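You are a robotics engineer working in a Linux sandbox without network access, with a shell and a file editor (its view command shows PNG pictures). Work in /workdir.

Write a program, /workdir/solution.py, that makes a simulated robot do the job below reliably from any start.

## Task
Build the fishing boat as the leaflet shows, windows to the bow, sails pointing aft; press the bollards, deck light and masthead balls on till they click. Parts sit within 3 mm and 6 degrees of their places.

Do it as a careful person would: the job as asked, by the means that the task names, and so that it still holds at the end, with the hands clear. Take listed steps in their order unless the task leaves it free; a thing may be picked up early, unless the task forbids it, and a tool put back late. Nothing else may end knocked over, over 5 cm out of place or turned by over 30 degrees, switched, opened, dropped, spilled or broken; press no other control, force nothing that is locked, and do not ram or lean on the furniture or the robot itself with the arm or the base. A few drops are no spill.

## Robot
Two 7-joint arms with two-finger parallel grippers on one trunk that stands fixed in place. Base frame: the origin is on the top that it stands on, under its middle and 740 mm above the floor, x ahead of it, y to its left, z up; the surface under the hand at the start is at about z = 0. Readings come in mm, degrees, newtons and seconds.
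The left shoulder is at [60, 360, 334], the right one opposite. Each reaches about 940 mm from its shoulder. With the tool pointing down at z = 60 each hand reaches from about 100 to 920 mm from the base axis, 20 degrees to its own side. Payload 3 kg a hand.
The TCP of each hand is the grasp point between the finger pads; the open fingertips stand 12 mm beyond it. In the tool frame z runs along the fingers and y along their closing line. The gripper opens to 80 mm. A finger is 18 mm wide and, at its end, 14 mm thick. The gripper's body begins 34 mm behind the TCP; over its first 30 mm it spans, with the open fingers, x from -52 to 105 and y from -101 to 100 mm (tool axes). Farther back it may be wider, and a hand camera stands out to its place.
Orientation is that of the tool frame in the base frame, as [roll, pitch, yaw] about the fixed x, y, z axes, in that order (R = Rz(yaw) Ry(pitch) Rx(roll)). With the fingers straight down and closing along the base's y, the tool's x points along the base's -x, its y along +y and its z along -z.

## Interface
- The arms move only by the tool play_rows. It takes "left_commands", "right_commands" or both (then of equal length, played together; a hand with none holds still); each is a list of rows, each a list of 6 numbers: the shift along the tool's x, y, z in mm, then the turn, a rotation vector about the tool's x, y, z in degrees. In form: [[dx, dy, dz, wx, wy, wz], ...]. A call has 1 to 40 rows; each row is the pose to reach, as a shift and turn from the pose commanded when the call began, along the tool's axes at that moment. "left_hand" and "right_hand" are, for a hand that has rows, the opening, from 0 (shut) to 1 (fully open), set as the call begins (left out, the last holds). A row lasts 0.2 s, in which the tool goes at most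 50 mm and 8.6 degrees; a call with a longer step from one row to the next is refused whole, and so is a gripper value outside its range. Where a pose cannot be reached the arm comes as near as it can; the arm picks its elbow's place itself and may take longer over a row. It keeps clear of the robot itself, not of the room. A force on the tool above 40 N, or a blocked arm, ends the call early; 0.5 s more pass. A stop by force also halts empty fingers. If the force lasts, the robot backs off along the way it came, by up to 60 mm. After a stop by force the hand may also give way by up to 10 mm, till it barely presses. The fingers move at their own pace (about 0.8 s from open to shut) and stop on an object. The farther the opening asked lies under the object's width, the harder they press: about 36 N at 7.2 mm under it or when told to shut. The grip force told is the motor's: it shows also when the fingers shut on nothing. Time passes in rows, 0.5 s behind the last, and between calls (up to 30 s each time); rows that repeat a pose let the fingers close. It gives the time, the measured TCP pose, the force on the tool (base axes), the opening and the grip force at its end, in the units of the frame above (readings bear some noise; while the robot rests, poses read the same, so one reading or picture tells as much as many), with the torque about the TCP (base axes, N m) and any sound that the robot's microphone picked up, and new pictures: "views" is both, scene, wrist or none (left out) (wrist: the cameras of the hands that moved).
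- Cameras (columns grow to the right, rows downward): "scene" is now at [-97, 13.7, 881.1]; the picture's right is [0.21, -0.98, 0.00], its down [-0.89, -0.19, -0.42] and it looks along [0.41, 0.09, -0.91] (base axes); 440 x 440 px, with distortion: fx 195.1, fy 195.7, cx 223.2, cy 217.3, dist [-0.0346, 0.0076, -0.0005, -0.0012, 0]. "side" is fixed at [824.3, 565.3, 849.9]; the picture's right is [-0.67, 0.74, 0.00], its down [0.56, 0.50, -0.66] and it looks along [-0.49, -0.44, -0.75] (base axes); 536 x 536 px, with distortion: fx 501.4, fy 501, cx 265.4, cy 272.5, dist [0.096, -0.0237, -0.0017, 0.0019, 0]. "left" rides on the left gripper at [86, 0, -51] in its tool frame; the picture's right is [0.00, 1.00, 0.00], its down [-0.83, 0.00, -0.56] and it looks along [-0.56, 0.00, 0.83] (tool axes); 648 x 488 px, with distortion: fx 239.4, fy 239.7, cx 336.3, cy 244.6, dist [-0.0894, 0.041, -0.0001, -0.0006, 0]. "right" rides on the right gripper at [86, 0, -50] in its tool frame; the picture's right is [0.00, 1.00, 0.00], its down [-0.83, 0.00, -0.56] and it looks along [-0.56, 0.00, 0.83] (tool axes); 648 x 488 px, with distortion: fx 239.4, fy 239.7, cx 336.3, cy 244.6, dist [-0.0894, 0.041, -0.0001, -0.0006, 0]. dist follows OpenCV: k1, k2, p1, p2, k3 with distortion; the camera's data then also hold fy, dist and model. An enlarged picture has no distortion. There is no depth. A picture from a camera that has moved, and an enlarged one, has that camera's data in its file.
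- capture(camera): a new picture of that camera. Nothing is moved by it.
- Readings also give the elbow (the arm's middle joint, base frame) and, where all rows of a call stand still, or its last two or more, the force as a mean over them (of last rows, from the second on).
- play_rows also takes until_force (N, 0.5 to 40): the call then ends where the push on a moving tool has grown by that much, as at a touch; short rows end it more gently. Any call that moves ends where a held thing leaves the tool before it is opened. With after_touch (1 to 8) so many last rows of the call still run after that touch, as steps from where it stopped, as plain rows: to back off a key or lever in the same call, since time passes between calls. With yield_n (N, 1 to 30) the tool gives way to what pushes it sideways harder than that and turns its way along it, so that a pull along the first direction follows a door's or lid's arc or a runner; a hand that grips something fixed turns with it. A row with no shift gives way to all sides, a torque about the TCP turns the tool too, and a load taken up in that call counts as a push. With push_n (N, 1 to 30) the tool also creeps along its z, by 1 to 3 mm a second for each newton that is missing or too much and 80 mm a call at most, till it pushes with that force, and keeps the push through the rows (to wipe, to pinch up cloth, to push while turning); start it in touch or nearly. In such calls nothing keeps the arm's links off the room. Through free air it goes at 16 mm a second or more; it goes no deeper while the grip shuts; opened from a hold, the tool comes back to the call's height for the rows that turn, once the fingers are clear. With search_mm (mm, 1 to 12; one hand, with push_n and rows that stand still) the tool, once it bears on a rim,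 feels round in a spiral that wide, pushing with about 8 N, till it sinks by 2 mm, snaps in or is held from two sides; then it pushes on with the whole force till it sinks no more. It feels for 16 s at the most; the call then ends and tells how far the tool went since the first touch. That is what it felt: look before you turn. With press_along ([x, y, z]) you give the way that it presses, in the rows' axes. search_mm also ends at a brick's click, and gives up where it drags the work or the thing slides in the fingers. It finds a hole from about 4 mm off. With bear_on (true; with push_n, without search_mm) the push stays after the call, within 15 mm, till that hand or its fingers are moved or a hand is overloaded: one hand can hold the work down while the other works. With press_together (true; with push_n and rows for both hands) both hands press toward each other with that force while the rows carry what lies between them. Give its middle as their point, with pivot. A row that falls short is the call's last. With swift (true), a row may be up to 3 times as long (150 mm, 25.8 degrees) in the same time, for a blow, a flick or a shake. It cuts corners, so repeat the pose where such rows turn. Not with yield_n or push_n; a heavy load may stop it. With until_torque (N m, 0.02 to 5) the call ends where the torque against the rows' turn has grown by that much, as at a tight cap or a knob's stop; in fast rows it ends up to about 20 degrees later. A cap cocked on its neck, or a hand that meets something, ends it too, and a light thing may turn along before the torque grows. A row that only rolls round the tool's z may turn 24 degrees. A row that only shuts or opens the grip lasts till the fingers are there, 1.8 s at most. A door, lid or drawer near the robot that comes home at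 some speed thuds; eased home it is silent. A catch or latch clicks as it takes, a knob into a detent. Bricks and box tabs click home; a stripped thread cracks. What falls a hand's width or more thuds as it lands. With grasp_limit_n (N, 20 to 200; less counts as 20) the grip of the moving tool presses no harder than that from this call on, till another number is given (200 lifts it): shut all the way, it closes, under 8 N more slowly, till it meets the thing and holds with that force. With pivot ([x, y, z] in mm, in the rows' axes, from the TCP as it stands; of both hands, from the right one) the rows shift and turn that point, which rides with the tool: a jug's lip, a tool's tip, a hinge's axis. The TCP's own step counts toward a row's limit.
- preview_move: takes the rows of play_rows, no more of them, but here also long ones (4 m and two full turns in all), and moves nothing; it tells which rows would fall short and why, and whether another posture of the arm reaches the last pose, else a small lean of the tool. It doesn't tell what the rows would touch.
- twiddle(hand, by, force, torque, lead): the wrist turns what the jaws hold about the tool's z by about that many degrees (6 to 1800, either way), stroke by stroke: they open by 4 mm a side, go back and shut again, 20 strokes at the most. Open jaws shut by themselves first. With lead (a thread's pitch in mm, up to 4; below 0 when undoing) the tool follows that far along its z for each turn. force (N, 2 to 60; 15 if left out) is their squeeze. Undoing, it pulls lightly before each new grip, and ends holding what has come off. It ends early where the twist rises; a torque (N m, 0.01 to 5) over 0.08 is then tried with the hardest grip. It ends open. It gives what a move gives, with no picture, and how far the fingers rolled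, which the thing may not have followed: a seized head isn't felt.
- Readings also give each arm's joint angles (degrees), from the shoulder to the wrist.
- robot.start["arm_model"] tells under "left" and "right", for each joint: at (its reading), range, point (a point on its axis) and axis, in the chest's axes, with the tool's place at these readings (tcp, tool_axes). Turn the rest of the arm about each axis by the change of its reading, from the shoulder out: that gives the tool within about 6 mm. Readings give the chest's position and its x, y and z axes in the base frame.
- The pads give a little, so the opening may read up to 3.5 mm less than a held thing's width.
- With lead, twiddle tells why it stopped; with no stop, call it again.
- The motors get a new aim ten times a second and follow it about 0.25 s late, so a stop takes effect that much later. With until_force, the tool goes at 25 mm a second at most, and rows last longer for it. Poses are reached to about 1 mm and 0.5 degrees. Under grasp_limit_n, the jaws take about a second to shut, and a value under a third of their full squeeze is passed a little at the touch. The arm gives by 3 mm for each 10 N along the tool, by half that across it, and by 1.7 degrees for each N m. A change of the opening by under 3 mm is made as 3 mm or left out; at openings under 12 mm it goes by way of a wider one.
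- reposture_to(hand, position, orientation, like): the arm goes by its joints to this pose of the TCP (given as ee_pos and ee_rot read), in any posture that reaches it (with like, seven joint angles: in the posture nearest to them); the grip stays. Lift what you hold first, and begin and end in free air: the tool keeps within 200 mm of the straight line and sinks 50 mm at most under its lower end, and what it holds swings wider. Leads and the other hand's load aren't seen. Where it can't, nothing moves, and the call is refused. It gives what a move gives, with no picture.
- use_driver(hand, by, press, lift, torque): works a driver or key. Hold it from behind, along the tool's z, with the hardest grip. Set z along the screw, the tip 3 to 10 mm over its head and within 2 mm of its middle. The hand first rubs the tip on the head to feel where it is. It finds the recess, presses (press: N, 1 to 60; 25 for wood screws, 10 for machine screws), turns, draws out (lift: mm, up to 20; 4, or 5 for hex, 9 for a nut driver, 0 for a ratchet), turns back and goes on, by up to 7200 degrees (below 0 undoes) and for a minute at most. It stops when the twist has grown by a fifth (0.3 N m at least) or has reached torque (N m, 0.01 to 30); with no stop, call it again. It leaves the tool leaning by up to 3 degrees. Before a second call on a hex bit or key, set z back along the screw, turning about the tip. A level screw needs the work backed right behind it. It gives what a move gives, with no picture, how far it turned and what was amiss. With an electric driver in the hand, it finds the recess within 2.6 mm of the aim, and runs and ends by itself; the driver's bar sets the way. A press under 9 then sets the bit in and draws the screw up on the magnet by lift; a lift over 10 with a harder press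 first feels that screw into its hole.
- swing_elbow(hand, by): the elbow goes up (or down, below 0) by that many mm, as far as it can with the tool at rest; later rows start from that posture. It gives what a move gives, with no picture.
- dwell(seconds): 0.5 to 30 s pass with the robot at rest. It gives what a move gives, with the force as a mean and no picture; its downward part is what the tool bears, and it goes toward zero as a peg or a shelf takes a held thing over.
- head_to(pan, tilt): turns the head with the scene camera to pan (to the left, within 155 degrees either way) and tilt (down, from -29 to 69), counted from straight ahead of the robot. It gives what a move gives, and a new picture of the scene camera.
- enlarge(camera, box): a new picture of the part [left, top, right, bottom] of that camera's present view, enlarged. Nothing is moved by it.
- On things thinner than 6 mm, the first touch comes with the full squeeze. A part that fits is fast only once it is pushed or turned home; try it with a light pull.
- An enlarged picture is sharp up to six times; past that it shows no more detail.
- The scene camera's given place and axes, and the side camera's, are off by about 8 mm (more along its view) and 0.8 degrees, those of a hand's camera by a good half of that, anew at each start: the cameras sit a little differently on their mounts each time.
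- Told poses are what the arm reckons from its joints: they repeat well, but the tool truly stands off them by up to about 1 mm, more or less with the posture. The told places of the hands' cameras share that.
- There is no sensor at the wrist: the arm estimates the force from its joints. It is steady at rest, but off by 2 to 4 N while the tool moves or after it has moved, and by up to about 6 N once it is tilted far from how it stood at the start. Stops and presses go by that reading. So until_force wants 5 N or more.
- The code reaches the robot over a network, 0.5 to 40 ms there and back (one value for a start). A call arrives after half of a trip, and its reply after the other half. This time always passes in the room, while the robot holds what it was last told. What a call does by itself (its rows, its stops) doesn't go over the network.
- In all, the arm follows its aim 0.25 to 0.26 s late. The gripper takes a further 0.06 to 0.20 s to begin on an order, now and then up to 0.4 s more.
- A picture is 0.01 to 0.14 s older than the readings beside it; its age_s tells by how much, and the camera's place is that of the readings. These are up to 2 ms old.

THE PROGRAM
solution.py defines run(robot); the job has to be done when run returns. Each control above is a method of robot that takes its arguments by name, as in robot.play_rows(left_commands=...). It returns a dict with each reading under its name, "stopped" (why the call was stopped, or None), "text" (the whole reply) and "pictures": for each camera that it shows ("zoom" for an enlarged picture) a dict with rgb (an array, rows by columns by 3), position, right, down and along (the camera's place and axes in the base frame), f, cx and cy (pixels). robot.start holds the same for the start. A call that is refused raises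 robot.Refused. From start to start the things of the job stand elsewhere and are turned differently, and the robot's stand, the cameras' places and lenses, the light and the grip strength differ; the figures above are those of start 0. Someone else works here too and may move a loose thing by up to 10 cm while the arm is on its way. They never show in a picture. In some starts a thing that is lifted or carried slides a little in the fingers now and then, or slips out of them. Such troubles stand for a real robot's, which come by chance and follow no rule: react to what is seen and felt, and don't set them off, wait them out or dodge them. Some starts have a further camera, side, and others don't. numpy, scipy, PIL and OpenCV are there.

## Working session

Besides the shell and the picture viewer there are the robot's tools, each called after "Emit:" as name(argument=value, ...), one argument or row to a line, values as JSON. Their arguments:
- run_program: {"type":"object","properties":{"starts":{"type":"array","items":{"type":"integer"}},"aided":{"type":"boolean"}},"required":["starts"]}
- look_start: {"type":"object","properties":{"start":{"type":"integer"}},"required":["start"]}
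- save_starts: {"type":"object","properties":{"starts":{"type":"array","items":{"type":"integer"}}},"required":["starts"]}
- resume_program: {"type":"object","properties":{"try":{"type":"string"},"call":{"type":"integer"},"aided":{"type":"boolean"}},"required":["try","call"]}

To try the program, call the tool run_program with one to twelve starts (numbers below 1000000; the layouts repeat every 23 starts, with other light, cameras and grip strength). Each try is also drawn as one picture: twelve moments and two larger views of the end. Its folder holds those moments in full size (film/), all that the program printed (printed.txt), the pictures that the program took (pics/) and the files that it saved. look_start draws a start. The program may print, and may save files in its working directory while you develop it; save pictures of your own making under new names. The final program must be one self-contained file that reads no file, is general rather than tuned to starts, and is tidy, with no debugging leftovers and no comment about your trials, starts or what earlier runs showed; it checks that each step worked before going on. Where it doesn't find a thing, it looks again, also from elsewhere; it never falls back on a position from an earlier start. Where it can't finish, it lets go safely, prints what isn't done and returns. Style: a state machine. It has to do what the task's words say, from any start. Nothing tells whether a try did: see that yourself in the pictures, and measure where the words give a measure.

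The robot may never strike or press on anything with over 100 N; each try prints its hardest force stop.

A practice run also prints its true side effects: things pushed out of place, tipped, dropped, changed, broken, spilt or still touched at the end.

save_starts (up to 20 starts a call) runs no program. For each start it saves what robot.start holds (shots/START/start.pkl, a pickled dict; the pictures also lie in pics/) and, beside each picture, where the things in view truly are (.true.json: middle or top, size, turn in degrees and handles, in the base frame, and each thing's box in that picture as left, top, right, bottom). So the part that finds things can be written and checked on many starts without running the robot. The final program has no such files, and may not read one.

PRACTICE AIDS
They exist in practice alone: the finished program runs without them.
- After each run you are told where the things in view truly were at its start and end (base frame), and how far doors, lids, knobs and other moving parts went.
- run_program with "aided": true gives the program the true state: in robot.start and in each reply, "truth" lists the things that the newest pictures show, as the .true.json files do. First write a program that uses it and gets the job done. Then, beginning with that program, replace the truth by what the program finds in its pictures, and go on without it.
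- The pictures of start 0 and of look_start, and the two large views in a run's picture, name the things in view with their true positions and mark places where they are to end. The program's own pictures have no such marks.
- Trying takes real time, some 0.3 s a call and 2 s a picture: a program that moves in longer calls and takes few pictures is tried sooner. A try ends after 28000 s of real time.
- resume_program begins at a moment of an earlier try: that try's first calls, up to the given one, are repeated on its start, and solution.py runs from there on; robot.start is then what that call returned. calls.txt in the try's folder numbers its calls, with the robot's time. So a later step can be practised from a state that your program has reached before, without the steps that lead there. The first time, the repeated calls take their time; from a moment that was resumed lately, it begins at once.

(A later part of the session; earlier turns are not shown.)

```bash
cd /workdir && cat src/i_scout.py
```

```text
# ---------------------------------------------------------------- finding things

ON_TABLE = (3, 3, 0, 0, 0, 4)       # how freely a fit may move a thing that rests on the table


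@dataclass
class Sighting:
    """A pose found in a picture, with how well the colours (cover) and the edges (share) agree."""

    kind: Kind
    pose: np.ndarray
    cover: float
    share: float

    @property
    def score(self):
        return self.cover + self.share

    @property
    def credible(self):
        return self.cover > 0.4 and self.share > 0.3 and self.score > 0.95


def settle(view, kind, matches, tries=3):
    """Fits the edges for the best few colour matches that differ in their turn; the best Sighting."""
    sightings, taken = [], []
    for cover, pose in matches:
        if cover < max(0.25, matches[0][0] - 0.2) or len(taken) == tries:
            break
        if all(np.linalg.norm(spin_of(inverse(other) @ pose)) > 25 for other in taken):
            taken.append(pose)
            upright_round = not kind.period and lean_of(pose) % 180 < 1
            spread = np.multiply(ON_TABLE, [1, 1, 1, 1, 1, not upright_round])
            pose, share = refine([view], kind.shape, pose, spread, about=kind.shape.middle)
            sightings.append(Sighting(kind, pose, cover, share))
    return max(sightings, key=lambda sighting: sighting.score, default=Sighting(kind, matches[0][1], 0.0, 0.0))


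def ringed(view, sighting):
    """How much of what the picture shows close round a sighting is bare table."""
    shape, middle = sighting.kind.shape, carry(sighting.pose, sighting.kind.shape.middle)
    rim = view.ground(view.project(carry(sighting.pose, shape.corners)), middle[2]) - middle
    ways = circle(1, 0, count=48)
    ring = middle + ways * ((rim @ ways.T).max(0)[:, None] + 3)
    ring = ring[view.shows(ring, view.screens, 3)]
    return (view.sample(view.mask("table"), ring).sum() + 1) / (len(ring) + 2)


def examine(view, kind, point, reach, tumbled=False):
    """The best Sighting of a part of that kind whose middle is seen about where the point is."""
    best, pixel = None, view.project(point)
    for rest, period in kind.rests if tumbled else kind.rests[:1 + kind.topples]:
        at = view.ground(pixel, carry(rest, kind.shape.middle)[2]) * [1, 1, 0]
        poses = [frame(at, yaw) @ rest for yaw in np.arange(0, period or 1, 6)]
        sighting = settle(view, kind, sweep(view, kind.shape, kind.colours, poses, reach), 4)
        if best is None or sighting.score > best.score + 0.12:
            best = sighting
        if best.score > 1.7:
            break
    return best


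class Scout:
    """Keeps the world up to date from the cameras' pictures."""

    def __init__(self, robot, world):
        self.robot, self.world = robot, world
        self.axes = np.arange(-100.0, 900, 10), np.arange(-850.0, 850, 10)
        self.cells = grid(*self.axes, [0.0])
        self.seen = np.zeros(len(self.cells), bool)     # cells of the table that a camera has had in free view
        self.bare = np.zeros(len(self.cells), bool)     # those that showed the table's own colour
        self.searched = np.zeros(len(self.cells), bool)     # those that a hand's camera has seen from near by
        self.strangers = []                             # spots that were looked at closely and are no part
        self.tumbled = set()                            # the kinds of parts that may lie any way up
        self.head_correction = np.eye(4)

    def balanced(self, view, green=TABLE_GREEN):
        """Balances a wide picture by the table in it."""
        some = self.cells[::7][self.world.on_table(self.cells[::7], 80)]
        some = some[view.shows(some, self.world.screens(), 10)]
        return view.balance(np.median(view.sample(view.rgb, some), 0) if len(some) > 25 else green)

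    def head_view(self, picture):
        view = View(picture, self.head_correction)
        view.robot = [self.world.beads(arm) for arm in self.world.arms]
        return self.balanced(view)

    def head_zoom(self):
        """The table as the head sees it, enlarged."""
        whole = View(self.robot.start["pictures"]["scene"])
        (near, right), (far, left) = self.world.table
        pixels = whole.project(grid([near + 100, far], [right - 40, left + 40], [0.0]))
        size = whole.size * min(1, np.max(np.ptp(pixels, axis=0) / whole.size))
        corner = np.clip((pixels.min(0) + pixels.max(0) - size) / 2, 0, whole.size - size)
        box = np.r_[corner, corner + size].round().astype(int).tolist()
        return self.head_view(self.robot.enlarge(camera="scene", box=box)["pictures"]["zoom"])

    def measure_table(self, view, reach):
        """Moves the table's far, left and right edges to where its colour ends, if that shows in the picture."""
        table, screens = self.world.table, self.world.screens()
        for corner, axis in ((1, 0), (1, 1), (0, 1)):
            across = table[corner, axis] + (2 * corner - 1) * span(reach, 2)
            along = np.arange(table[0, 1 - axis] + 100, table[1, 1 - axis] - 30, 15)
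            points = grid(along, across, [0.0])[:, [1 - axis, axis, 2]].reshape(len(along), -1, 3)
            green = view.sample(view.mask("table"), points) & view.frames(points, 3)
            green = ndimage.binary_opening(green, np.ones((1, 10)))
            last = len(across) - 1 - green[:, ::-1].argmax(1)
            lines = np.flatnonzero(last < len(across) - 5)
            lines = lines[view.shows(points[lines, last[lines] + 4], screens, 6)]
            ends = across[last[lines]]
            alike = np.abs(ends[:, None] - ends) < 7
            if len(ends) and alike.sum(1).max() >= 7:
                table[corner, axis] = np.median(ends[alike[alike.sum(1).argmax()]])

    def find_furniture(self, view):
        """Finds the hull, the leaflet and the rack anywhere on the table; tells whether all three were there."""
        world = self.world
        middle = np.r_[world.table.mean(0), 0]
        for thing, yaws in ((world.hull, span(177, 6)), (world.leaflet, span(40, 4)), (world.rack, span(177, 6))):
            known = [other for other in (world.hull, world.leaflet) if other.pose is not None and other is not thing]
            view.screens = [(other.shape, other.pose) for other in known]
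            at = middle
            for reach in (500, 40):
                matches = sweep(view, thing.shape, thing.kind.colours, [frame(at, yaw) for yaw in yaws], reach)
                at = matches[0][1][:3, 3]
            sighting = settle(view, thing.kind, matches)
            if not sighting.credible:
                return False
            thing.put(sighting.pose)
        world.rack.put(max((world.rack.pose @ frame(yaw=yaw) for yaw in (0, 180)), key=self.rack_likeness(view)))
        return True

    def rack_likeness(self, view):
        """A measure of how well the rack, with what it holds, agrees with the picture in a given pose."""
        riders = self.world.riders(self.world.rack)

        def likeness(pose):
            on_rack = [np.eye(4), *(rider.local for rider in riders[1:])]
            return fit([(view, rider.shape) for rider in riders],
                       lambda x: [inverse(view.pose) @ pose @ nudge(x) @ local for local in on_rack],
                       (3, 3, 1e-3, 1e-3, 1e-3, 2), (3, 2))[1]

        return likeness

    def realign(self, view, hull):
        """Takes the hull's pose as a hand's camera has measured it, and corrects the head's findings by that."""
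        error = (hull[:3, 3] - self.world.hull.pose[:3, 3]) * [1, 1, 0]
        view.pose = shifted(view.pose, error)
        self.head_correction = inverse(view.told) @ view.pose
        self.world.hull.put(hull)
        self.world.table += error[:2]
        for thing in (self.world.rack, self.world.leaflet):
            thing.put(shifted(thing.pose, error))

    def track(self, view, thing):
        """Measures one of the large things anew. None: too little of it is in view; else whether it was there."""
        view.screens = self.world.screens([thing])
        points = carry(thing.pose, Sight(view, thing.shape, inverse(view.pose) @ thing.pose).points)
        if len(points) < 100 or np.sqrt(np.linalg.eigvalsh(np.cov(points[:, :2].T))[0]) < 18:
            return None
        before = refine([view], thing.shape, thing.pose, np.zeros(6), (2,))[1]
        pose, _ = search(view, thing.shape, [thing.pose @ frame(yaw=yaw) for yaw in span(2, 1)],
                         grid(span(14, 2), span(14, 2), [0.0]))
        pose, share = refine([view], thing.shape, pose, ON_TABLE, (4, 3, 2))
        evidence = share * len(points)
        if share > max(0.45, before + 0.1) and (evidence > 0.8 * thing.evidence or (share > 0.65 and evidence > 250)):
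            thing.put(pose)
            thing.evidence = evidence
        thing.evidence = max(thing.evidence, before * len(points))
        return max(share, before) > 0.3

    def note_bare(self, view):
        """Notes which cells the picture shows bare; returns those that it shows from well above."""
        rays = self.cells - view.eye
        shown = np.flatnonzero(np.linalg.norm(rays[:, :2], axis=1) < -1.2 * rays[:, 2])
        shown = shown[view.shows(self.cells[shown], self.world.screens(self.world.clutter), 6)]
        self.seen[shown] = True
        self.bare[shown] |= view.sample(view.mask("table"), self.cells[shown])
        return shown

    def next_target(self, hints):
        """The point of the table that is most worth a look, or None once all of it has been searched.

        hints: (point, how far round it a missing part may well be).
        """
        world = self.world
        left = np.flatnonzero(~self.searched & world.on_table(self.cells, 20) & (self.cells[:, 0] > 0))
        left = left[~screened(4000 * UP, self.cells[left], world.screens(), 8)]
        if not len(left):
            return None
        worth = np.zeros(len(self.cells))
        for point, reach in hints:
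            worth[left] += reach ** -2 / (1 + (np.linalg.norm(self.cells[left] - point * [1, 1, 0], axis=1) / reach) ** 4)
        worth *= np.where(self.bare, 1, 5)
        worth = ndimage.gaussian_filter(worth.reshape(len(self.axes[0]), -1), 7).ravel()
        target = self.cells[left[worth[left].argmax()]]
        self.searched |= np.linalg.norm(self.cells - target, axis=1) < 45
        return target

    def start_over(self):
        """Forgets where it has looked."""
        self.searched[:] = False
        self.strangers = []

    def map_clutter(self):
        """Takes what covers the table and is nothing known for an obstacle, and trusts the rest to be free."""
        world = self.world
        covered = np.flatnonzero(self.seen & ~self.bare & world.on_table(self.cells, 15))
        covered = covered[~screened(4000 * UP, self.cells[covered], world.screens(world.clutter), 22)]
        image = np.isin(np.arange(len(self.cells)), covered).reshape(len(self.axes[0]), -1)
        labels, count = ndimage.label(ndimage.binary_opening(image, np.ones((3, 3))))
        world.clutter = []
        for label in range(1, count + 1):
            points = (self.cells[labels.ravel() == label, None, :2] + grid([-8, 8], [-8, 8])).reshape(-1, 2)
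            outline = cv2.convexHull(points.astype(np.float32))[:, 0]
            world.clutter.append(fixture([prism(outline, 0, min(110.0, 1.5 * np.ptp(points, axis=0).max()))]))
        world.unknown = 0.0

    def loose(self, hand=None):
        """The parts that are not on the rack, on the boat or in that hand."""
        return [part for part in self.world.parts.values()
                if part.parent is None and (hand is None or part is not hand.load)]

    def forget_moved(self, view, hand):
        """Forgets the place of a loose part where the picture shows the bare table instead."""
        for part in self.loose(hand):
            if part.pose is not None and np.linalg.norm(part.pose[:3, 3] - view.eye) < 450:
                points = carry(part.pose, (part.shape.corners + part.shape.middle) / 2)
                shown = view.shows(points, self.world.screens([part]), 3)
                if shown.mean() > 0.7 and view.sample(view.mask("table"), points[shown]).mean() > 0.8:
                    part.local = None

    def spots(self, view):
        """Patches of a part's size that are neither table nor anything known, the largest first: (point, radius)."""
        foreign = ~view.mask("table")[::2, ::2]
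        where = np.argwhere(foreign)
        points = view.ground(2.0 * where[:, ::-1])
        rays = points - view.eye
        asked = (np.linalg.norm(rays[:, :2], axis=1) < -1.6 * rays[:, 2]) & self.world.on_table(points, 8)
        asked[asked] = view.shows(points[asked], self.world.screens(), 3.5)
        foreign[tuple(where.T)] = asked
        labels, count = ndimage.label(ndimage.binary_dilation(foreign))
        found = []
        for label in range(1, count + 1):
            pixels = 2.0 * np.argwhere(foreign & (labels == label))[:, ::-1]
            points = view.ground(pixels, 12.0)
            point = (points.min(0) + points.max(0)) / 2
            pixel = 2 * (point - view.eye) @ view.pose[:3, 2] / view.focal[0]
            breadth = pixel + 4 * np.sqrt(abs(np.linalg.eigvalsh(np.cov(points[:, :2].T, bias=True))[0]))
            radius = np.linalg.norm(points - point, axis=1).max()
            if len(points) * pixel ** 2 > 45 and breadth > 7 and radius < 95 and view.within(pixels, 6).all():
                found.append((point, radius))
        return sorted(found, key=lambda spot: -spot[1])

    def identify(self, hand, point, radius):
        """Looks closely at a spot, and notes the part that lies there; tells whether there was one."""
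        view = hand.look(point, max(1.2 * radius + 12, 32))
        view.screens = self.world.screens([*self.loose(hand), *self.world.clutter])
        around = point + grid(span(radius + 2, 1), span(radius + 2, 1), [0.0])
        around = around[view.shows(around, self.world.screens(self.world.clutter))]
        sightings = [examine(view, kind, point, 6 + max(0.4 * kind.shape.radius, radius - 0.7 * kind.shape.radius),
                             kind in self.tumbled)
                     for kind in dict.fromkeys(part.kind for part in self.loose(hand))
                     if view.sample(view.mask(kind.colours[0]), around).sum() > 25]
        best = max(sightings, key=lambda sighting: sighting.score, default=None)
        if best is None or not best.credible or ringed(view, best) < 0.6:
            return False

        def doubt(part):
            """It is the part known to lie there, else a missing one, else the nearest, which has been moved."""
            return 12 if part.pose is None else gap(part.pose, best.pose)

        part = min((part for part in self.loose(hand) if part.kind is best.kind), key=doubt)
        if doubt(part) < 140:
            part.put(best.pose)
        return doubt(part) < 140

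    def wide(self, hand):
        view = self.balanced(hand.look(), hand.green)
        hand.green = view.green
        return view

    def scan(self, hand, view=None):
        """Takes in what a hand's camera shows; tells whether the hull and the rack still stand where they stood."""
        world = self.world
        view = view or self.wide(hand)
        steady = [self.track(view, thing) for thing in (world.hull, world.rack, world.leaflet)]
        if False in steady[:2]:
            return False
        self.measure_table(view, 40)
        self.forget_moved(view, hand)
        tried = list(self.strangers)
        spots = self.spots(view)
        while spots:
            point, radius = spots.pop(0)
            if all(np.linalg.norm(point - other) + abs(radius - size) > 8 + size / 4 for other, size in tried):
                tried.append((point, radius))
                if not self.identify(hand, point, radius):
                    self.strangers.append((point, radius))
                elif radius > 20:
                    spots = self.spots(view)
        shown = self.note_bare(view)
        self.searched[shown] |= self.bare[shown]
        return True

    def close_view(self, hand, part, margin=8.0):
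        """An enlarged picture of a part, with everything else as screens."""
        view = hand.look(carry(part.pose, part.shape.middle), 0.85 * part.shape.radius + margin)
        view.screens = self.world.screens([part, *self.world.clutter])
        return view

    def find_again(self, hand, part):
        """Measures a part from close by; returns the view, or None, forgetting its place, if it isn't there."""
        view = self.close_view(hand, part, 16)
        if part.parent is None:
            sighting = examine(view, part.kind, carry(part.pose, part.shape.middle), 12, part.kind in self.tumbled)
            pose, found = sighting.pose, sighting.credible
        else:
            turns_ = [part.pose @ frame(yaw=yaw) for yaw in span(24 if part.kind.period else 0, 3)]
            pose, _ = search(view, part.shape, turns_, grid(span(4, 0.5), span(4, 0.5), [0.0]))
            pose, share = refine([view], part.shape, pose, (1, 1, 0.3, 1, 1, 3 if part.kind.period else 0))
            found = share > 0.35
        if not found:
            part.local = part.parent = None
            return None
        part.put(pose, part.parent)
        return view

    @staticmethod
    def triangulate(views, part, pose):
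        """A part's pose, height included, from views at several distances; and the share of edges that agree."""
        turn = 3 if part.kind.period or lean_of(pose) > 45 else 0
        lean = 0.05 if part.parent is None else 1.0
        pose, _ = refine(views, part.shape, pose, (1.5, 1.5, 1, lean, lean, turn), (8, 5, 3, 2, 2), part.shape.middle)
        return pose, refine(views[-1:], part.shape, pose, np.zeros(6), (2,))[1]

    def measure_grip(self, hand, view):
        """Fits the held part to a picture, since it may have slid in the fingers."""
        part = hand.load
        view.screens = []
        before = inverse(hand.grip)
        x, share = fit([(view, part.shape)], lambda y: [inverse(view.pose) @ view.tool @ nudge(y) @ before],
                       (0.3, 0.5, 0.15, 0.5, 1.5, 0.5 if part.kind.period else 0.01))
        hand.grip = inverse(nudge(x) @ before)
        hand.stand(view.tool)
        return x, share

    def measure_seat(self, hand, step, wide):
        """The pose in which the held part will sit, from the hull or from the part that is to carry it."""
        world, part = self.world, hand.load
        top = carry(world.hull.pose, np.add(step.seat, step.slide * UP))
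        middle = carry(part.pose, part.shape.middle)
        view = hand.look((top + middle) / 2, np.linalg.norm(top - middle) / 2 + 0.7 * part.shape.radius + 10)
        self.measure_grip(hand, view)
        wide.screens = view.screens = world.screens([world.hull])
        hull, _ = refine([wide], HULL.shape, world.hull.pose, (2, 2, 1, 0.1, 0.1, 1), (3, 2, 2), step.seat)
        hull, _ = refine([view], HULL.shape, hull, (0.3, 0.3, 0, 0, 0, 0), (4, 3, 2))
        world.hull.put(hull)
        if step.on is None:
            return hull @ frame(step.seat)
        below = next(other for other in STEPS if other.name == step.on)
        carrier = world.parts[below]
        wide.screens = view.screens = world.screens([carrier])
        spread = (0.5, 0.5, 0.3, 0.1, 0.1, 2) if carrier.kind.period else (0.2, 0.2, 0.1, 0.7, 0.7, 0)
        carrier.put(refine([wide, view], carrier.shape, carrier.pose, spread)[0], world.hull)
        return carrier.pose @ frame(np.subtract(step.seat, below.seat))

    def measure_fitted(self, hand, step):
        """Fits a part that sits on the boat to a picture; returns how much of its edges and colours agree."""
        part = self.world.parts[step]
        view = self.close_view(hand, part, 14)
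        turns_ = [part.pose @ frame(yaw=yaw) for yaw in span(12 if part.kind.period == 360 else 0, 3)]
        pose, _ = search(view, part.shape, turns_, grid([0.0], [0.0], np.arange(-1, 9, 0.5)))
        pose, share = refine([view], part.shape, pose, (0.3, 0.3, 2, 0.5, 0.5, 3 if part.kind.period else 0))
        part.put(pose, self.world.hull)
        return share


def calibrate(hand, hull, hull_views, finger_views):
    """Finds how the hand's camera truly sits, from pictures of the hull and of the open fingers.

    Returns the hull's pose, or None if the pictures don't agree.
    """
    seen = []
    for view in hull_views:
        matches = sweep(view, HULL.shape, HULL.colours, [hull @ frame(yaw=yaw) for yaw in span(6, 2)], 40)
        pose, _ = search(view, HULL.shape, [matches[0][1] @ frame(yaw=yaw) for yaw in span(2, 1)],
                         grid(span(10, 2), span(10, 2), span(8, 4)))
        seen.append(inverse(view.pose) @ refine([view], HULL.shape, pose, (5, 5, 5, 1, 1, 2))[0])
    start = hull_views[0].pose @ seen[0]
    start = frame(start[:3, 3] * [1, 1, 0], yaw_of(start))

    def hulls(x):
        return [inverse(view.told @ nudge(x)) @ start @ nudge(x[6:]) for view in hull_views]

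    def fingers(x):
        return [inverse(hand.mount @ nudge(x)) @ frame(x[12:15]) @ pose for pose in finger_poses(80 + x[15])]

    def misses(x):
        corners = HULL.shape.corners[::25]
        return np.concatenate([x / spread, *((carry(a, corners) - carry(b, corners)).ravel() for a, b in zip(hulls(x), seen))])

    spread = np.array([6, 6, 6, 1, 1, 1, 10, 10, 0.7, 0.1, 0.1, 3, 0.35, 0.35, 0.35, 0.4])
    x = least_squares(misses, np.zeros(len(spread)), loss="soft_l1").x
    for view in finger_views:
        view.robot = []
    pairs = [(view, HULL.shape) for view in hull_views] + [(view, FINGER) for view in finger_views for _ in range(2)]
    x, share = fit(pairs, lambda y: hulls(y) + fingers(y) * len(finger_views), spread, (6, 5, 4, 3, 2, 2), x)
    if share < 0.4:
        return None
    hand.correction, hand.mount = nudge(x), frame(-x[12:15]) @ hand.mount
    pose = start @ nudge(x[6:])
    return frame(pose[:3, 3] * [1, 1, 0], yaw_of(pose))
```

```bash
cd /workdir && cat src/c_vision.py; cat dev/p2.py dev/p4.py dev/replay.py
```

```text
# ---------------------------------------------------------------- fitting shapes to pictures

FAINT_EDGE = 0.02
TABLE_GREEN = np.array([108.0, 126.0, 100.0])
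# Ranges of hue (degrees), saturation and brightness, in a picture balanced so that the table has the colour above.
PALETTE = {
    "table": [(58, 142, 0.08, 0.37, 0.12, 0.8)],
    "red": [(345, 11, 0.45, 1, 0.12, 1)],
    "orange": [(11, 29, 0.55, 1, 0.12, 1)],
    "gold": [(31, 60, 0.5, 1, 0.1, 1)],
    "wood": [(12, 50, 0.25, 1, 0.08, 1)],
    "moss": [(106, 145, 0.3, 1, 0.06, 0.55)],
    "green": [(112, 145, 0.42, 1, 0.1, 1)],
    "teal": [(150, 195, 0.35, 1, 0.06, 1)],
    "blue": [(200, 250, 0.4, 1, 0.08, 1)],
    "white": [(160, 58, 0, 0.36, 0.3, 1), (0, 359.9, 0, 0.08, 0.3, 1)],
    "black": [(0, 359.9, 0, 1, 0, 0.11), (160, 58, 0, 0.3, 0, 0.38), (0, 359.9, 0, 0.1, 0, 0.38)],
}


class View:
    """One picture with its camera. `told` is the camera's pose as reported, `pose` as calibrated."""

    def __init__(self, picture, correction=np.eye(4)):
        self.rgb = np.ascontiguousarray(picture["rgb"])
        self.size = np.array(self.rgb.shape[1::-1])
        axes = np.array([picture["right"], picture["down"], picture["along"]], float).T
        self.told = frame(picture["position"], rotation=Rotation.from_matrix(axes).as_matrix())
        self.pose = self.told @ correction
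        self.focal = np.array([picture["f"], picture.get("fy", picture["f"])], float)
        self.centre = np.array([picture["cx"], picture["cy"]], float) - 0.5
        self.dist = np.array(picture.get("dist", np.zeros(5)), float)
        self.robot = []         # (shape, pose) of the robot's own parts, which hide things
        self.screens = []       # the same for the things that may stand in front of a shape being fitted
        self.tool = None        # the pose of the hand that carries the camera
        self.green = TABLE_GREEN
        self._hsv, self._masks, self._tensors = None, {}, {}

    def balance(self, green):
        """Takes the picture's colour cast from the table, whose colour in it is about `green`."""
        some = self.rgb[::3, ::3].reshape(-1, 3)
        alike = some[np.ptp(np.log((some + 1.0) / green), axis=1) < 0.1]
        self.green = np.median(alike, 0) if len(alike) > 0.1 * len(some) else green
        even = cv2.GaussianBlur(self.rgb, (0, 0), 0.7) * (TABLE_GREEN / self.green / 255)
        self._hsv, self._masks = cv2.cvtColor(even.astype(np.float32), cv2.COLOR_RGB2HSV), {}
        return self

    def mask(self, *colours):
        """Which pixels have one of these colours."""
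        hue, saturation, brightness = self._hsv[..., 0], self._hsv[..., 1], np.minimum(self._hsv[..., 2], 1)
        for colour in set(colours) - set(self._masks):
            self._masks[colour] = np.any([
                ((hue - first) % 360 <= (last - first) % 360) & (saturation >= pale) & (saturation <= rich)
                & (brightness >= dark) & (brightness <= light)
                for first, last, pale, rich, dark, light in PALETTE[colour]], 0)
        return np.any([self._masks[colour] for colour in colours], 0)

    @property
    def eye(self):
        return self.pose[:3, 3]

    def pixels(self, points):
        """Pixels of points given in the camera's axes."""
        flat = points[..., :2] / np.maximum(points[..., 2:], 1e-3)
        return flat * self._bulge(flat) * self.focal + self.centre

    def _bulge(self, flat):
        r2 = np.minimum(np.sum(flat ** 2, -1, keepdims=True), 5.0)
        return 1 + r2 * (self.dist[0] + r2 * (self.dist[1] + r2 * self.dist[4]))

    def project(self, points):
        """Pixels of points given in the base frame."""
        return self.pixels(carry(inverse(self.pose), points))

    def rays(self, pixels):
        """Base-frame directions of pixels."""
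        seen = flat = (np.asarray(pixels, float) - self.centre) / self.focal
        for _ in range(8):
            flat = seen / self._bulge(flat)
        return np.concatenate([flat, np.ones_like(flat[..., :1])], -1) @ self.pose[:3, :3].T

    def ground(self, pixels, z=0.0):
        """Where the rays through the pixels come down to the height z; far away where they don't."""
        rays = self.rays(pixels)
        return self.eye + rays * (z - self.eye[2]) / np.minimum(rays[..., 2:], -1e-3)

    def within(self, pixels, border=0):
        return np.all((pixels >= border) & (pixels <= self.size - 1 - border), -1)

    def frames(self, points, border=0):
        """Which base-frame points lie in the picture."""
        return self.within(self.project(points), border) & ((points - self.eye) @ self.pose[:3, 2] > 20)

    def shows(self, points, screens=(), margin=0.0):
        """Which base-frame points lie in the picture, hidden neither by the robot nor by those screens."""
        shown = self.frames(points, 3)
        shown[shown] = ~screened(self.eye, points[shown], [*self.robot, *screens], margin)
        return shown

    def sample(self, image, points):
        """An image's values at base-frame points; a point outside the picture gets that of the border."""
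        pixels = np.clip(self.project(points).round(), 0, self.size - 1).astype(int)
        return image[pixels[..., 1], pixels[..., 0]]

    def contrast(self, pixels, normals, blur):
        """How sharply the colour changes across the given lines, less how much it changes along them."""
        if blur not in self._tensors:
            tones = cv2.GaussianBlur(np.log(self.rgb.astype(np.float32) + 40), (0, 0), blur)
            gx, gy = (cv2.Sobel(tones, cv2.CV_32F, *d, scale=blur / 8) for d in ((1, 0), (0, 1)))
            self._tensors[blur] = np.dstack([(gx * gx).sum(2), (gx * gy).sum(2), (gy * gy).sum(2)])
        t = cv2.remap(self._tensors[blur], pixels.astype(np.float32), None, cv2.INTER_LINEAR)
        nx, ny = normals[:, :1], normals[:, 1:]
        across = t[..., 0] * nx * nx + 2 * t[..., 1] * nx * ny + t[..., 2] * ny * ny
        return np.sqrt(np.maximum(across - 2 * (t[..., 0] + t[..., 2] - across), 0))


class Sight:
    """The visible edge points of a shape in one view. `relative` is the shape's pose in the camera's axes."""

    def __init__(self, view, shape, relative, limit=1200):
        eye = inverse(relative)[:3, 3]
        chosen = shape.outline(eye)
        seen = carry(relative, shape.points[chosen])
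        chosen = chosen[(seen[:, 2] > 20) & view.within(view.pixels(seen), 4)]
        chosen = chosen[::1 + len(chosen) // limit]
        chosen = chosen[~shape.hides(eye, shape.points[chosen])]
        placed = carry(view.pose @ relative, shape.points[chosen])
        self.view = view
        self.chosen = chosen[~screened(view.eye, placed, view.robot + view.screens, 0.4)]
        self.points = shape.points[self.chosen]
        self.pixels = self.at(relative)
        along = unit(view.pixels(carry(relative, self.points + 0.1 * shape.tangents[self.chosen])) - self.pixels)
        self.normals = along[:, ::-1] * [1, -1]

    def at(self, relative):
        return self.view.pixels(carry(relative, self.points))

    def edges(self, width):
        """For each point: how far along its normal the best edge lies, and how clear that edge is (0 to 1)."""
        offsets = span(width + 1, 0.5)
        probes = self.pixels[:, None] + offsets[:, None] * self.normals[:, None]
        strength = self.view.contrast(probes, self.normals, 1.0)
        left, mid, right = strength[:, :-2], strength[:, 1:-1], strength[:, 2:]
        clear = mid ** 2 / (mid ** 2 + FAINT_EDGE ** 2) * ((mid > left) & (mid >= right))
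        best = np.argmax(clear * np.sqrt(np.sqrt(mid)) * np.exp(-(offsets[1:-1] / width) ** 2), 1)
        left, mid, right, clear = (a[np.arange(len(best)), best] for a in (left, mid, right, clear))
        between = np.clip(0.25 * (left - right) / np.minimum(left - 2 * mid + right, -1e-9), -0.5, 0.5)
        return offsets[1:-1][best] + between, clear


def sweep(view, shape, colours, poses, reach):
    """Slides each pose over the table to where its silhouette has the colours and its surroundings have not.

    Returns (score, pose) for each, the best first. A score of 1 is a perfect match.
    """
    cell = min(shape.radius / 22, (shape.high - shape.low).min() / 6)
    middle = carry(poses[0], shape.middle)

    def cast(points):
        """Along the rays to the level of the middle, in cells from it."""
        rays = points.reshape(-1, 3) - view.eye
        return (view.eye + rays * (middle[2] - view.eye[2]) / np.minimum(rays[:, 2:], -1) - middle)[:, :2] / cell

    half = min(int(max(np.abs(cast(carry(pose, shape.corners))).max() for pose in poses)) + 6, 120)
    far = math.ceil(reach / cell)
    steps = span(half + far, 1) * cell
    points = middle + grid(steps, steps, [0.0])
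    coloured = view.sample(view.mask(*colours), points)
    coloured[coloured] = view.shows(points[coloured], view.screens)
    image = coloured.reshape(len(steps), -1)
    found = []
    for pose in poses:
        inside = np.zeros((2 * half + 1, 2 * half + 1), np.uint8)
        for rings in shape.solids:
            corners = np.round(8 * (cast(carry(pose, rings))[:, ::-1] + half)).astype(np.int32)
            cv2.fillConvexPoly(inside, cv2.convexHull(corners), 1, shift=3)
        around = cv2.dilate(inside, cv2.getStructuringElement(cv2.MORPH_ELLIPSE, (9, 9))) - inside
        template = inside / max(inside.sum(), 1) - around / max(around.sum(), 1)
        scores = cv2.matchTemplate(image.astype(np.float32), template.astype(np.float32), cv2.TM_CCORR)
        best = np.array(np.unravel_index(scores.argmax(), scores.shape))
        found.append((float(scores.max()), shifted(pose, [*((best - far) * cell), 0])))
    return sorted(found, key=lambda match: -match[0])


def search(view, shape, poses, shifts, blur=2.0):
    """The pose, out of `poses` each moved by each of `shifts`, whose edges match the picture best."""
    best, best_score = poses[0], -1.0
    to_camera = inverse(view.pose)
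    moves = shifts @ to_camera[:3, :3].T
    for pose in poses:
        sight = Sight(view, shape, to_camera @ pose, 400)
        if len(sight.points) < 10:
            continue
        probes = view.pixels(carry(to_camera @ pose, sight.points)[:, None] + moves)
        strength = view.contrast(probes, sight.normals, blur)
        scores = (strength / (strength + 3 * FAINT_EDGE)).sum(0) / (len(sight.points) + 10)
        if scores.max() > best_score:
            best, best_score = shifted(pose, shifts[scores.argmax()]), scores.max()
    return best, best_score


def fit(pairs, relatives, spread, widths=(8, 5, 3, 2, 2), start=None):
    """Adjusts parameters until shapes lie on the pictures' edges.

    pairs: (view, shape); relatives(x): each shape's pose in its camera's axes; spread: how far from zero each
    parameter is expected. Returns the parameters and the share of edge points that were found in place.
    """
    spread = np.asarray(spread, float)
    x = np.zeros(len(spread)) if start is None else np.array(start, float)
    share = 0.0
    for width in widths:
        sights = [Sight(view, shape, relative) for (view, shape), relative in zip(pairs, relatives(x))]
        used = [k for k, sight in enumerate(sights) if len(sight.points)]
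        if sum(len(sight.points) for sight in sights) < 12:
            return x, 0.0
        offset, clear = (np.concatenate(c) for c in zip(*(sights[k].edges(width) for k in used)))

        def moved(y):
            poses = relatives(y)
            return np.concatenate([np.sum((sights[k].at(poses[k]) - sights[k].pixels) * sights[k].normals, 1)
                                   for k in used])

        slope = np.stack([moved(x + step) / 0.01 for step in 0.01 * np.eye(len(x))], 1)
        change = np.zeros(len(x))
        for _ in range(5):
            miss = offset - slope @ change
            weight = 0.05 * clear / (1 + (miss / (0.4 * width)) ** 2) ** 2
            change = np.linalg.solve((slope.T * weight) @ slope + np.diag(spread ** -2),
                                     (slope.T * weight) @ offset - x / spread ** 2)
        x = x + change
        share = float(np.mean((np.abs(offset - slope @ change) < 1.3) * clear))
    return x, share


def refine(views, shape, pose, spread, widths=(8, 5, 3, 2, 2), about=(0, 0, 0)):
    """Fits a shape's pose to the views; spread: shift along, and turn about, the base axes at `about`."""
    pivot = frame(carry(pose, about))

    def moved(x):
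        return pivot @ nudge(x) @ inverse(pivot) @ pose

    x, share = fit([(view, shape) for view in views],
                   lambda y: [inverse(view.pose) @ moved(y) for view in views],
                   np.maximum(spread, 1e-3), widths)
    return moved(x), share

import sys; A=sys.argv[1:]; sys.argv=['x']; exec(open('/workdir/dev/replay.py').read().split("if __name__")[0])
import io
LOG=io.StringIO()
class R: n=0
REC=R
def load(n):
    d=json.loads(open(rundir(n)+'/snaps.jsonl').readline())
    b=Builder(Fake(n)); restore(b.world,d); W=b.world
    if int(n.split('_')[0])<13: W.table[:,1]=W.table[:,1]
    for h in b.hands.values(): W.postures[h.arm]=np.array(d['hands'][h.name]['q']); W.openings[h.arm]=80
    b.scout.bare[:]=True
    return b
def routes(b,T):
    W=b.world; part=T.part
    h=b.hands[T.pick.arm]; o=W.other(h.arm)
    r0=find_route(W,o,T.idle,b.hands[o].spheres()); W.postures[o]=T.idle
    W.openings[h.arm]=T.hold['opening']
    r1=find_route(W,h.arm,T.pick.posture,h.spheres())
    W.postures[h.arm]=T.pick.posture; h.load=part; h.grip=T.hold['grip']; part.parent=None; h.stand(shifted(T.pick.pose,APPROACH*UP)); W.openings[h.arm]=T.hold['width']
    r2=find_route(W,h.arm,T.place.posture,h.spheres(),[part]); h.load=None
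    W.postures[h.arm]=T.place.posture
    return ' '.join('NOROUTE' if x is None else str(len(x)) for x in (r0,r1,r2))
def offline(n,only=None):
    b=load(n); W=b.world; tries=0; t00=time.time()
    if only: b.cramped=[]
    while b.todo:
        t0=time.time(); T=None
        if not only or only in b.step.name:
            T=b.next_transfer()
            dt=time.time()-t0; t0=time.time()
            msg=routes(b,T)+' %.1fs'%(time.time()-t0) if T else ''
            if VERB or not T or T.targets.aside or 'NOR' in msg or T.cost>19 or dt>25: _print(n,b.step.name[:14].ljust(14),tr(T) if VERB else tr(T).split(' q ')[0],'%.1fs'%dt,msg,flush=True)
        if T and T.targets.aside and tries<6: T.part.put(T.targets.poses[T.place.index]); tries+=1; continue
        tries=0; W.parts[b.step].put(W.hull.pose@frame(b.step.seat),W.hull); b.todo.pop(0)
    _print(n,'total %.0fs'%(time.time()-t00),flush=True)
VERB=0
if __name__=='__main__':
    only=None
    for a in A:
        if a=='v': VERB=1
        elif a[0].isalpha(): only=a
        else: offline(a,only)
import sys; AA=sys.argv[1:]; exec(open("/workdir/dev/p3.py").read().split("def why")[0]); A=AA
for a in A:
    b=setup(*a.split(':')); b.cramped=[]; part=b.world.parts[b.step]; t0=time.time()
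    g=b.planner.rough_picks(part); n=sum(map(len,g)); t1=time.time()
    if a.startswith('10_8'): b.world.table[1,1]=700; g=b.planner.rough_picks(part)
    T=b.planner.transfer(part,b.planner.seats(b.step)) or b.planner.transfer(part,b.planner.free_spots(part,b.scout.cells),g); t2=time.time()
    _print(a,n,'%.0fs %.0fs'%(t1-t0,t2-t1),tr(T).replace(kname(part.kind),'').split(' z ')[0],T and routes(b,T),flush=True)
import sys,pickle,glob
sys.path.insert(0,'/workdir')
import build, cv2
from mont import mont
exec(compile(build.text(['/workdir/dev/tail.py']),'/workdir/dev/_all.py','exec')); open('/workdir/dev/_all.py','w').write(build.text(['/workdir/dev/tail.py']))
exec('def draw'+open('/workdir/dev/lib.py').read().split('def draw')[1])
def rundir(n):
    a,b=(str(n).split('_')+['*'])[:2]
    return glob.glob(f'/workdir/runs/{int(a):03d}_start{b}')[0]
@functools.cache
def picmap(n):
    files=sorted((f for f in glob.glob(rundir(n)+'/pics/*.png')),key=lambda f:int(f.split('/')[-1].split('_')[0]))
    first=[f for f in files if f.split('/')[-1].startswith('000_')]; files=[f for f in files if f not in first]
    ks=[c[0] for c in calls_of(n)[1:] if isinstance(c[3],dict) and c[3]['pictures']]
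    return dict(zip(ks[::-1],files[::-1])) if len(files)>=len(ks) else dict(zip(ks,files))
def calls_of(n):
    f=open(rundir(n)+'/calls.pkl','rb'); out=[]
    while True:
        try: out.append(pickle.load(f))
        except EOFError: return out
def with_pics(n,k,r):
    r=dict(r); r['pictures']={c:dict(p,rgb=cv2.imread(picmap(n)[k] if k else f'{rundir(n)}/pics/000_{c}.png')[:,:,::-1].copy()) for c,p in r['pictures'].items()}; return r
class End(BaseException): pass
class Fake:
    offline=1
    class Refused(Exception): pass
    def __init__(s,n,upto=10**9):
        s.run=n; s.c=calls_of(n); s.i=0; s.start=with_pics(n,0,s.c[0][3]); s.upto=upto
    def __getattr__(s,name):
        def call(**k):
            s.i+=1
            if s.i>=len(s.c) or s.c[s.i][0]>s.upto: raise End('end of record')
            n,nm,kk,r=s.c[s.i]
            if nm!=name: raise End(f'diverged at {n}: {name} instead of {nm}')
            if isinstance(r,str): raise s.Refused(r)
            return with_pics(s.run,n,r)
        return call
def replay(n,upto=10**9):
    try: run(Fake(n,upto))
    except End as e: print(e)
    return B
if __name__=='__main__': replay(sys.argv[1],*map(int,sys.argv[2:]))
```

```bash
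cd /workdir && cat src/b_shapes.py dev/p3.py dev/ed.py dev/pic.py dev/cl.py
```

```text
# ---------------------------------------------------------------- solid models

FIELD_MARGIN = 24.0     # a shape's table of distances reaches this far beyond it


def circle(radius, z, x=0.0, y=0.0, count=32):
    angle = np.arange(count) * 2 * math.pi / count
    return np.c_[x + radius * np.cos(angle), y + radius * np.sin(angle), np.full(count, float(z))]


def rectangle(length, width, z, x=0.0, y=0.0):
    return np.array([[x + a * length / 2, y + b * width / 2, z] for a, b in ((1, 1), (-1, 1), (-1, -1), (1, -1))])


def lathe(profile, x=0.0, y=0.0):
    """A convex solid of revolution, as a stack of rings, from (radius, z) pairs."""
    return np.array([circle(radius, z, x, y) for radius, z in profile])


def block(length, width, bottom, top, x=0.0, y=0.0):
    return np.array([rectangle(length, width, bottom, x, y), rectangle(length, width, top, x, y)])


def prism(polygon, bottom, top):
    """An upright solid over a convex polygon of (x, y) corners."""
    return np.array([[[x, y, z] for x, y in polygon] for z in (bottom, top)], float)


def plate(polygon, near, far):
    """A solid between two values of y, over a convex polygon of (x, z) corners."""
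    return prism(polygon, near, far)[..., [0, 2, 1]]


class Shape:
    """Convex solids, each a stack of rings, and closed lines (marks) drawn on them.

    Cameras look for the edges of the solids and for the marks; `plain` solids only hide things and take up room.
    """

    def __init__(self, solids=(), marks=(), plain=(), step=1.0, grain=2.5):
        self.solids = [*solids, *plain]
        self.grain = grain
        self.corners = np.concatenate([rings.reshape(-1, 3) for rings in self.solids])
        self.low, self.high = self.corners.min(0), self.corners.max(0)
        self.middle, self.radius = (self.low + self.high) / 2, np.linalg.norm(self.high - self.low) / 2
        self.planes = []
        edges = [self._add_solid(rings) for rings in self.solids][:len(solids)]
        edges += [(line, np.roll(line, -1, 0), 0 * line, 0 * line) for line in marks]
        if edges:
            start, end, face_a, face_b = (np.concatenate(column) for column in zip(*edges))
            count = np.maximum(1, np.round(np.linalg.norm(end - start, axis=1) / step)).astype(int)
            edge = np.repeat(np.arange(len(start)), count)
            along = np.concatenate([(np.arange(n) + 0.5) / n for n in count])
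            self.points = start[edge] + along[:, None] * (end - start)[edge]
            self.tangents = unit(end - start)[edge]
            self.face_a, self.face_b = face_a[edge], face_b[edge]
            self.crease = np.sum(self.face_a * self.face_b, 1) < math.cos(math.radians(40))

    def _add_solid(self, rings):
        """Notes the solid's bounding planes; returns its edges, with the normals of the two faces at each."""
        ahead = np.roll(rings, -1, 1)
        middle = rings.mean((0, 1))
        sides = unit(np.cross(ahead[1:] - rings[:-1], rings[1:] - ahead[:-1]))
        sides *= np.sign(np.sum(sides * (rings[1:] - middle), -1, keepdims=True))
        cap = unit(np.cross(rings[0] - rings[0].mean(0), ahead[0] - rings[0].mean(0)).sum(0))
        cap = np.tile(cap * np.sign(cap @ (rings[-1, 0] - rings[0, 0])), (1, rings.shape[1], 1))
        normals = np.concatenate([sides.reshape(-1, 3), -cap[0, :1], cap[0, :1]])
        corners = rings.reshape(-1, 3)
        radius = np.linalg.norm(corners - middle, axis=1).max()
        self.planes.append((normals, (corners @ normals.T).max(0), middle, radius))
        faces = np.concatenate([-cap, sides, cap])
        pairs = ((rings, rings[:-1]), (ahead, rings[1:]), (faces[:-1], np.roll(sides, 1, 1)), (faces[1:], sides))
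        return [np.concatenate([a.reshape(-1, 3), b.reshape(-1, 3)]) for a, b in pairs]

    def outline(self, eye):
        """Indices of the edge points that are a rim or a crease from this eye (in the shape's axes)."""
        rays = eye - self.points
        a, b = np.sum(rays * self.face_a, 1), np.sum(rays * self.face_b, 1)
        return np.flatnonzero((a * b < 0) | (self.crease & (a >= 0) & (b >= 0)))

    def hides(self, eye, points, margin=-0.15):
        """Which points lie behind or inside the shape, grown by the margin."""
        hidden = np.zeros(len(points), bool)
        rays = eye - points
        directions = unit(rays)
        for normals, offsets, middle, radius in self.planes:
            along = directions @ (eye - middle)
            near = np.flatnonzero((np.sum((eye - middle) ** 2) - along ** 2 < (radius + abs(margin)) ** 2) & ~hidden)
            if len(near):
                rate = rays[near] @ normals.T
                rate[np.abs(rate) < 1e-9] = 1e-9
                reach = (offsets + margin - points[near] @ normals.T) / rate
                enters = np.where(rate < 0, reach, 0).max(1).clip(0)
                hidden[near] = enters < np.where(rate > 0, reach, 1).min(1)
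        return hidden

    def surface(self, spacing):
        """Points about that far apart on all faces."""
        found = []
        for rings in self.solids:
            ends = [np.tile(ring.mean(0), (1, len(ring), 1)) for ring in rings[[0, -1]]]
            stack = np.concatenate([ends[0], rings, ends[1]])
            for a, b in itertools.pairwise(stack):
                strips = np.linspace(a, b, 2 + int(np.linalg.norm(a - b, axis=1).max() / spacing))
                ahead = np.roll(strips, -1, 1)
                found.append(np.linspace(strips, ahead, 2 + int(np.abs(strips - ahead).max() / spacing)).reshape(-1, 3))
        found = np.concatenate(found)
        return found[np.unique(np.round(found / (0.7 * spacing)), axis=0, return_index=True)[1]]

    def _field(self):
        """The distance to the surface, in cells, on a grid round the shape."""
        points = (self.surface(0.8 * self.grain) - self.low + FIELD_MARGIN) / self.grain
        owner = np.full(np.ceil((self.high - self.low + 2 * FIELD_MARGIN) / self.grain).astype(int) + 1, -1, np.int32)
        owner[tuple(points.round().astype(int).T)] = np.arange(len(points))
        owner = owner[tuple(ndimage.distance_transform_edt(owner < 0, return_distances=False, return_indices=True))]
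        nodes = np.indices(owner.shape, sparse=True)
        return np.sqrt(sum((nodes[k] - points[owner, k]) ** 2 for k in range(3))).astype(np.float32)

    def distance(self, points):
        """From each point to the surface; beyond the grid, somewhat less."""
        inside = np.clip(points, self.low - FIELD_MARGIN, self.high + FIELD_MARGIN)
        cells = (inside - self.low + FIELD_MARGIN) / self.grain
        within = self.grain * ndimage.map_coordinates(self._field, cells.T, order=1, mode="nearest")
        beyond = np.abs(points - inside)
        return np.sqrt(within ** 2 + np.sum(beyond * (beyond + 2 * FIELD_MARGIN), 1))


@dataclass
class Beads:
    """Spheres that stand in for an arm where it hides things."""

    centres: np.ndarray
    radii: np.ndarray

    def hides(self, eye, points, margin=0.0):
        to, radii = self.centres - eye, self.radii + 2 + margin
        outside = np.linalg.norm(to, axis=1) > radii
        to, radii = to[outside], radii[outside]
        along = np.clip(unit(points - eye) @ to.T, 0, np.linalg.norm(points - eye, axis=1)[:, None])
        return np.any(np.sum(to ** 2, 1) - along ** 2 < radii ** 2, 1)


def screened(eye, points, screens, margin=0.0):
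    """Which points the screens, given as (shape, pose), hide from the eye."""
    hidden = np.zeros(len(points), bool)
    for shape, pose in screens:
        into = inverse(pose)
        hidden[~hidden] = shape.hides(carry(into, eye), carry(into, points[~hidden]), margin)
    return hidden
import sys; A=sys.argv[1:]; sys.argv=['x']; exec(open('/workdir/dev/p2.py').read().split("VERB=0")[0].replace("A=sys.argv[1:]; ",""))
def setup(n,name):
    b=load(n); W=b.world
    while name not in b.step.name: W.parts[b.step].put(W.hull.pose@frame(b.step.seat),W.hull); b.todo.pop(0)
    return b
def topview(W,part,label,tool=None,R=260,S=1):
    c=part.pose[:2,3]; im=np.full((2*R*S,2*R*S,3),255,np.uint8)
    px=lambda p:np.round(np.c_[R-(p[:,1]-c[1]),R-(p[:,0]-c[0])]*S).astype(np.int32)
    sol=[(carry(t.pose,r.reshape(-1,3)),t) for t in W.things([W.head]) for r in t.shape.solids]
    for P,t in sorted(sol,key=lambda s:s[0][:,2].max()):
        g=int(max(0,230-P[:,2].max())); cv2.fillConvexPoly(im,cv2.convexHull(px(P)),(0,0,255) if t is part else (g,g,g) if t not in W.clutter else (255,200,150))
    for x,y,r,top in W.columns: cv2.circle(im,tuple(px(np.array([[x,y]]))[0].tolist()),(r+26)*S,(255,0,0),1)
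    T=W.table; cv2.polylines(im,[px(np.array([[T[0,0],T[0,1]],[T[1,0],T[0,1]],[T[1,0],T[1,1]],[T[0,0],T[1,1]]]))],True,(0,160,0),1)
    if tool is not None:
        arm=W.arms[0]
        for p,r in zip(px(hand_centres(tool[None],30.)[0]),HAND['radius']): cv2.circle(im,tuple(p.tolist()),int(r*S),(0,140,255),1)
    cv2.putText(im,label,(5,18),0,.55,(200,0,0),1); cv2.rectangle(im,(0,0),im.shape[1::-1],(0,0,0),2)
    return im
def why(b,label):
    W=b.world; P=b.planner; part=W.parts[b.step]
    _print(label,pp(part.pose),'table',W.table.ravel())
    best=None
    for arm in W.arms[1:]:
        out=[]
        for tilt in span(174,6):
            f=np.array([p for side in range(int(part.kind.period)//90 or 1) for p in side_picks(arm,part,side,tilt,True)],PICK)
            if not len(f): continue
            r=np.concatenate([W.room(hand_centres(s['tool'],s['opening']),arm.hand,(),8) for s in np.array_split(f,1+len(f)//1000)])
            ok=np.isfinite(P.hand_costs(arm,f['tool'],APPROACH,f['opening']))
            out.append(f'{tilt:.0f}:{r.max():.0f}/{(r>=0).sum()}/{ok.sum()}')
            if best is None or r.max()>best[0]: best=r.max(),f['tool'][r.argmax()]
        _print('  ',' '.join(out))
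    return topview(W,part,label,best[1])
if __name__=='__main__':
    ims=[why(setup(*a.split(':')),a) for a in A]
    while len(ims)%4 and len(ims)>4: ims.append(0*ims[0])
    cv2.imwrite('/workdir/v/a.png',np.vstack([np.hstack(ims[i:i+4]) for i in range(0,len(ims),4)]))
def sub(path, old, new):
    path='/workdir/src/'+path
    s=open(path).read(); assert s.count(old)==1,(path,old[:60],s.count(old)); open(path,'w').write(s.replace(old,new))
def between(path, a, b, new):
    path='/workdir/src/'+path
    s=open(path).read(); i=s.index(a); j=s.index(b,i) if b else len(s); open(path,'w').write(s[:i]+new+s[j:])
import sys; A=sys.argv[1:]; sys.argv=['x']; exec(open('/workdir/dev/replay.py').read().split("if __name__")[0])
pm=picmap(A[0]); mont([pm[int(k)] for k in A[3:]],'/workdir/v/a.png',int(A[1]),float(A[2]))
import sys; A=sys.argv[1:]; sys.argv=['x']
import pickle,glob
a,b=A[0].split('_'); f=open(glob.glob(f'/workdir/runs/{int(a):03d}_start{b}')[0]+'/calls.pkl','rb'); C=[]
while True:
    try: C.append(pickle.load(f))
    except EOFError: break
C={c[0]:c for c in C}
for k in A[1:]:
    n,name,kw,r=C[int(k)]
    print(n,name,{a:b for a,b in kw.items() if not a.endswith('commands')})
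    print(r if isinstance(r,str) else '\n'.join(l for l in r['text'].split('\n') if not l.startswith(('chest','head pan'))), '' if isinstance(r,str) else {k:r[k] for k in r if k not in('text','pictures','truth') and not k.startswith(('left_','right_','chest','head'))})
```

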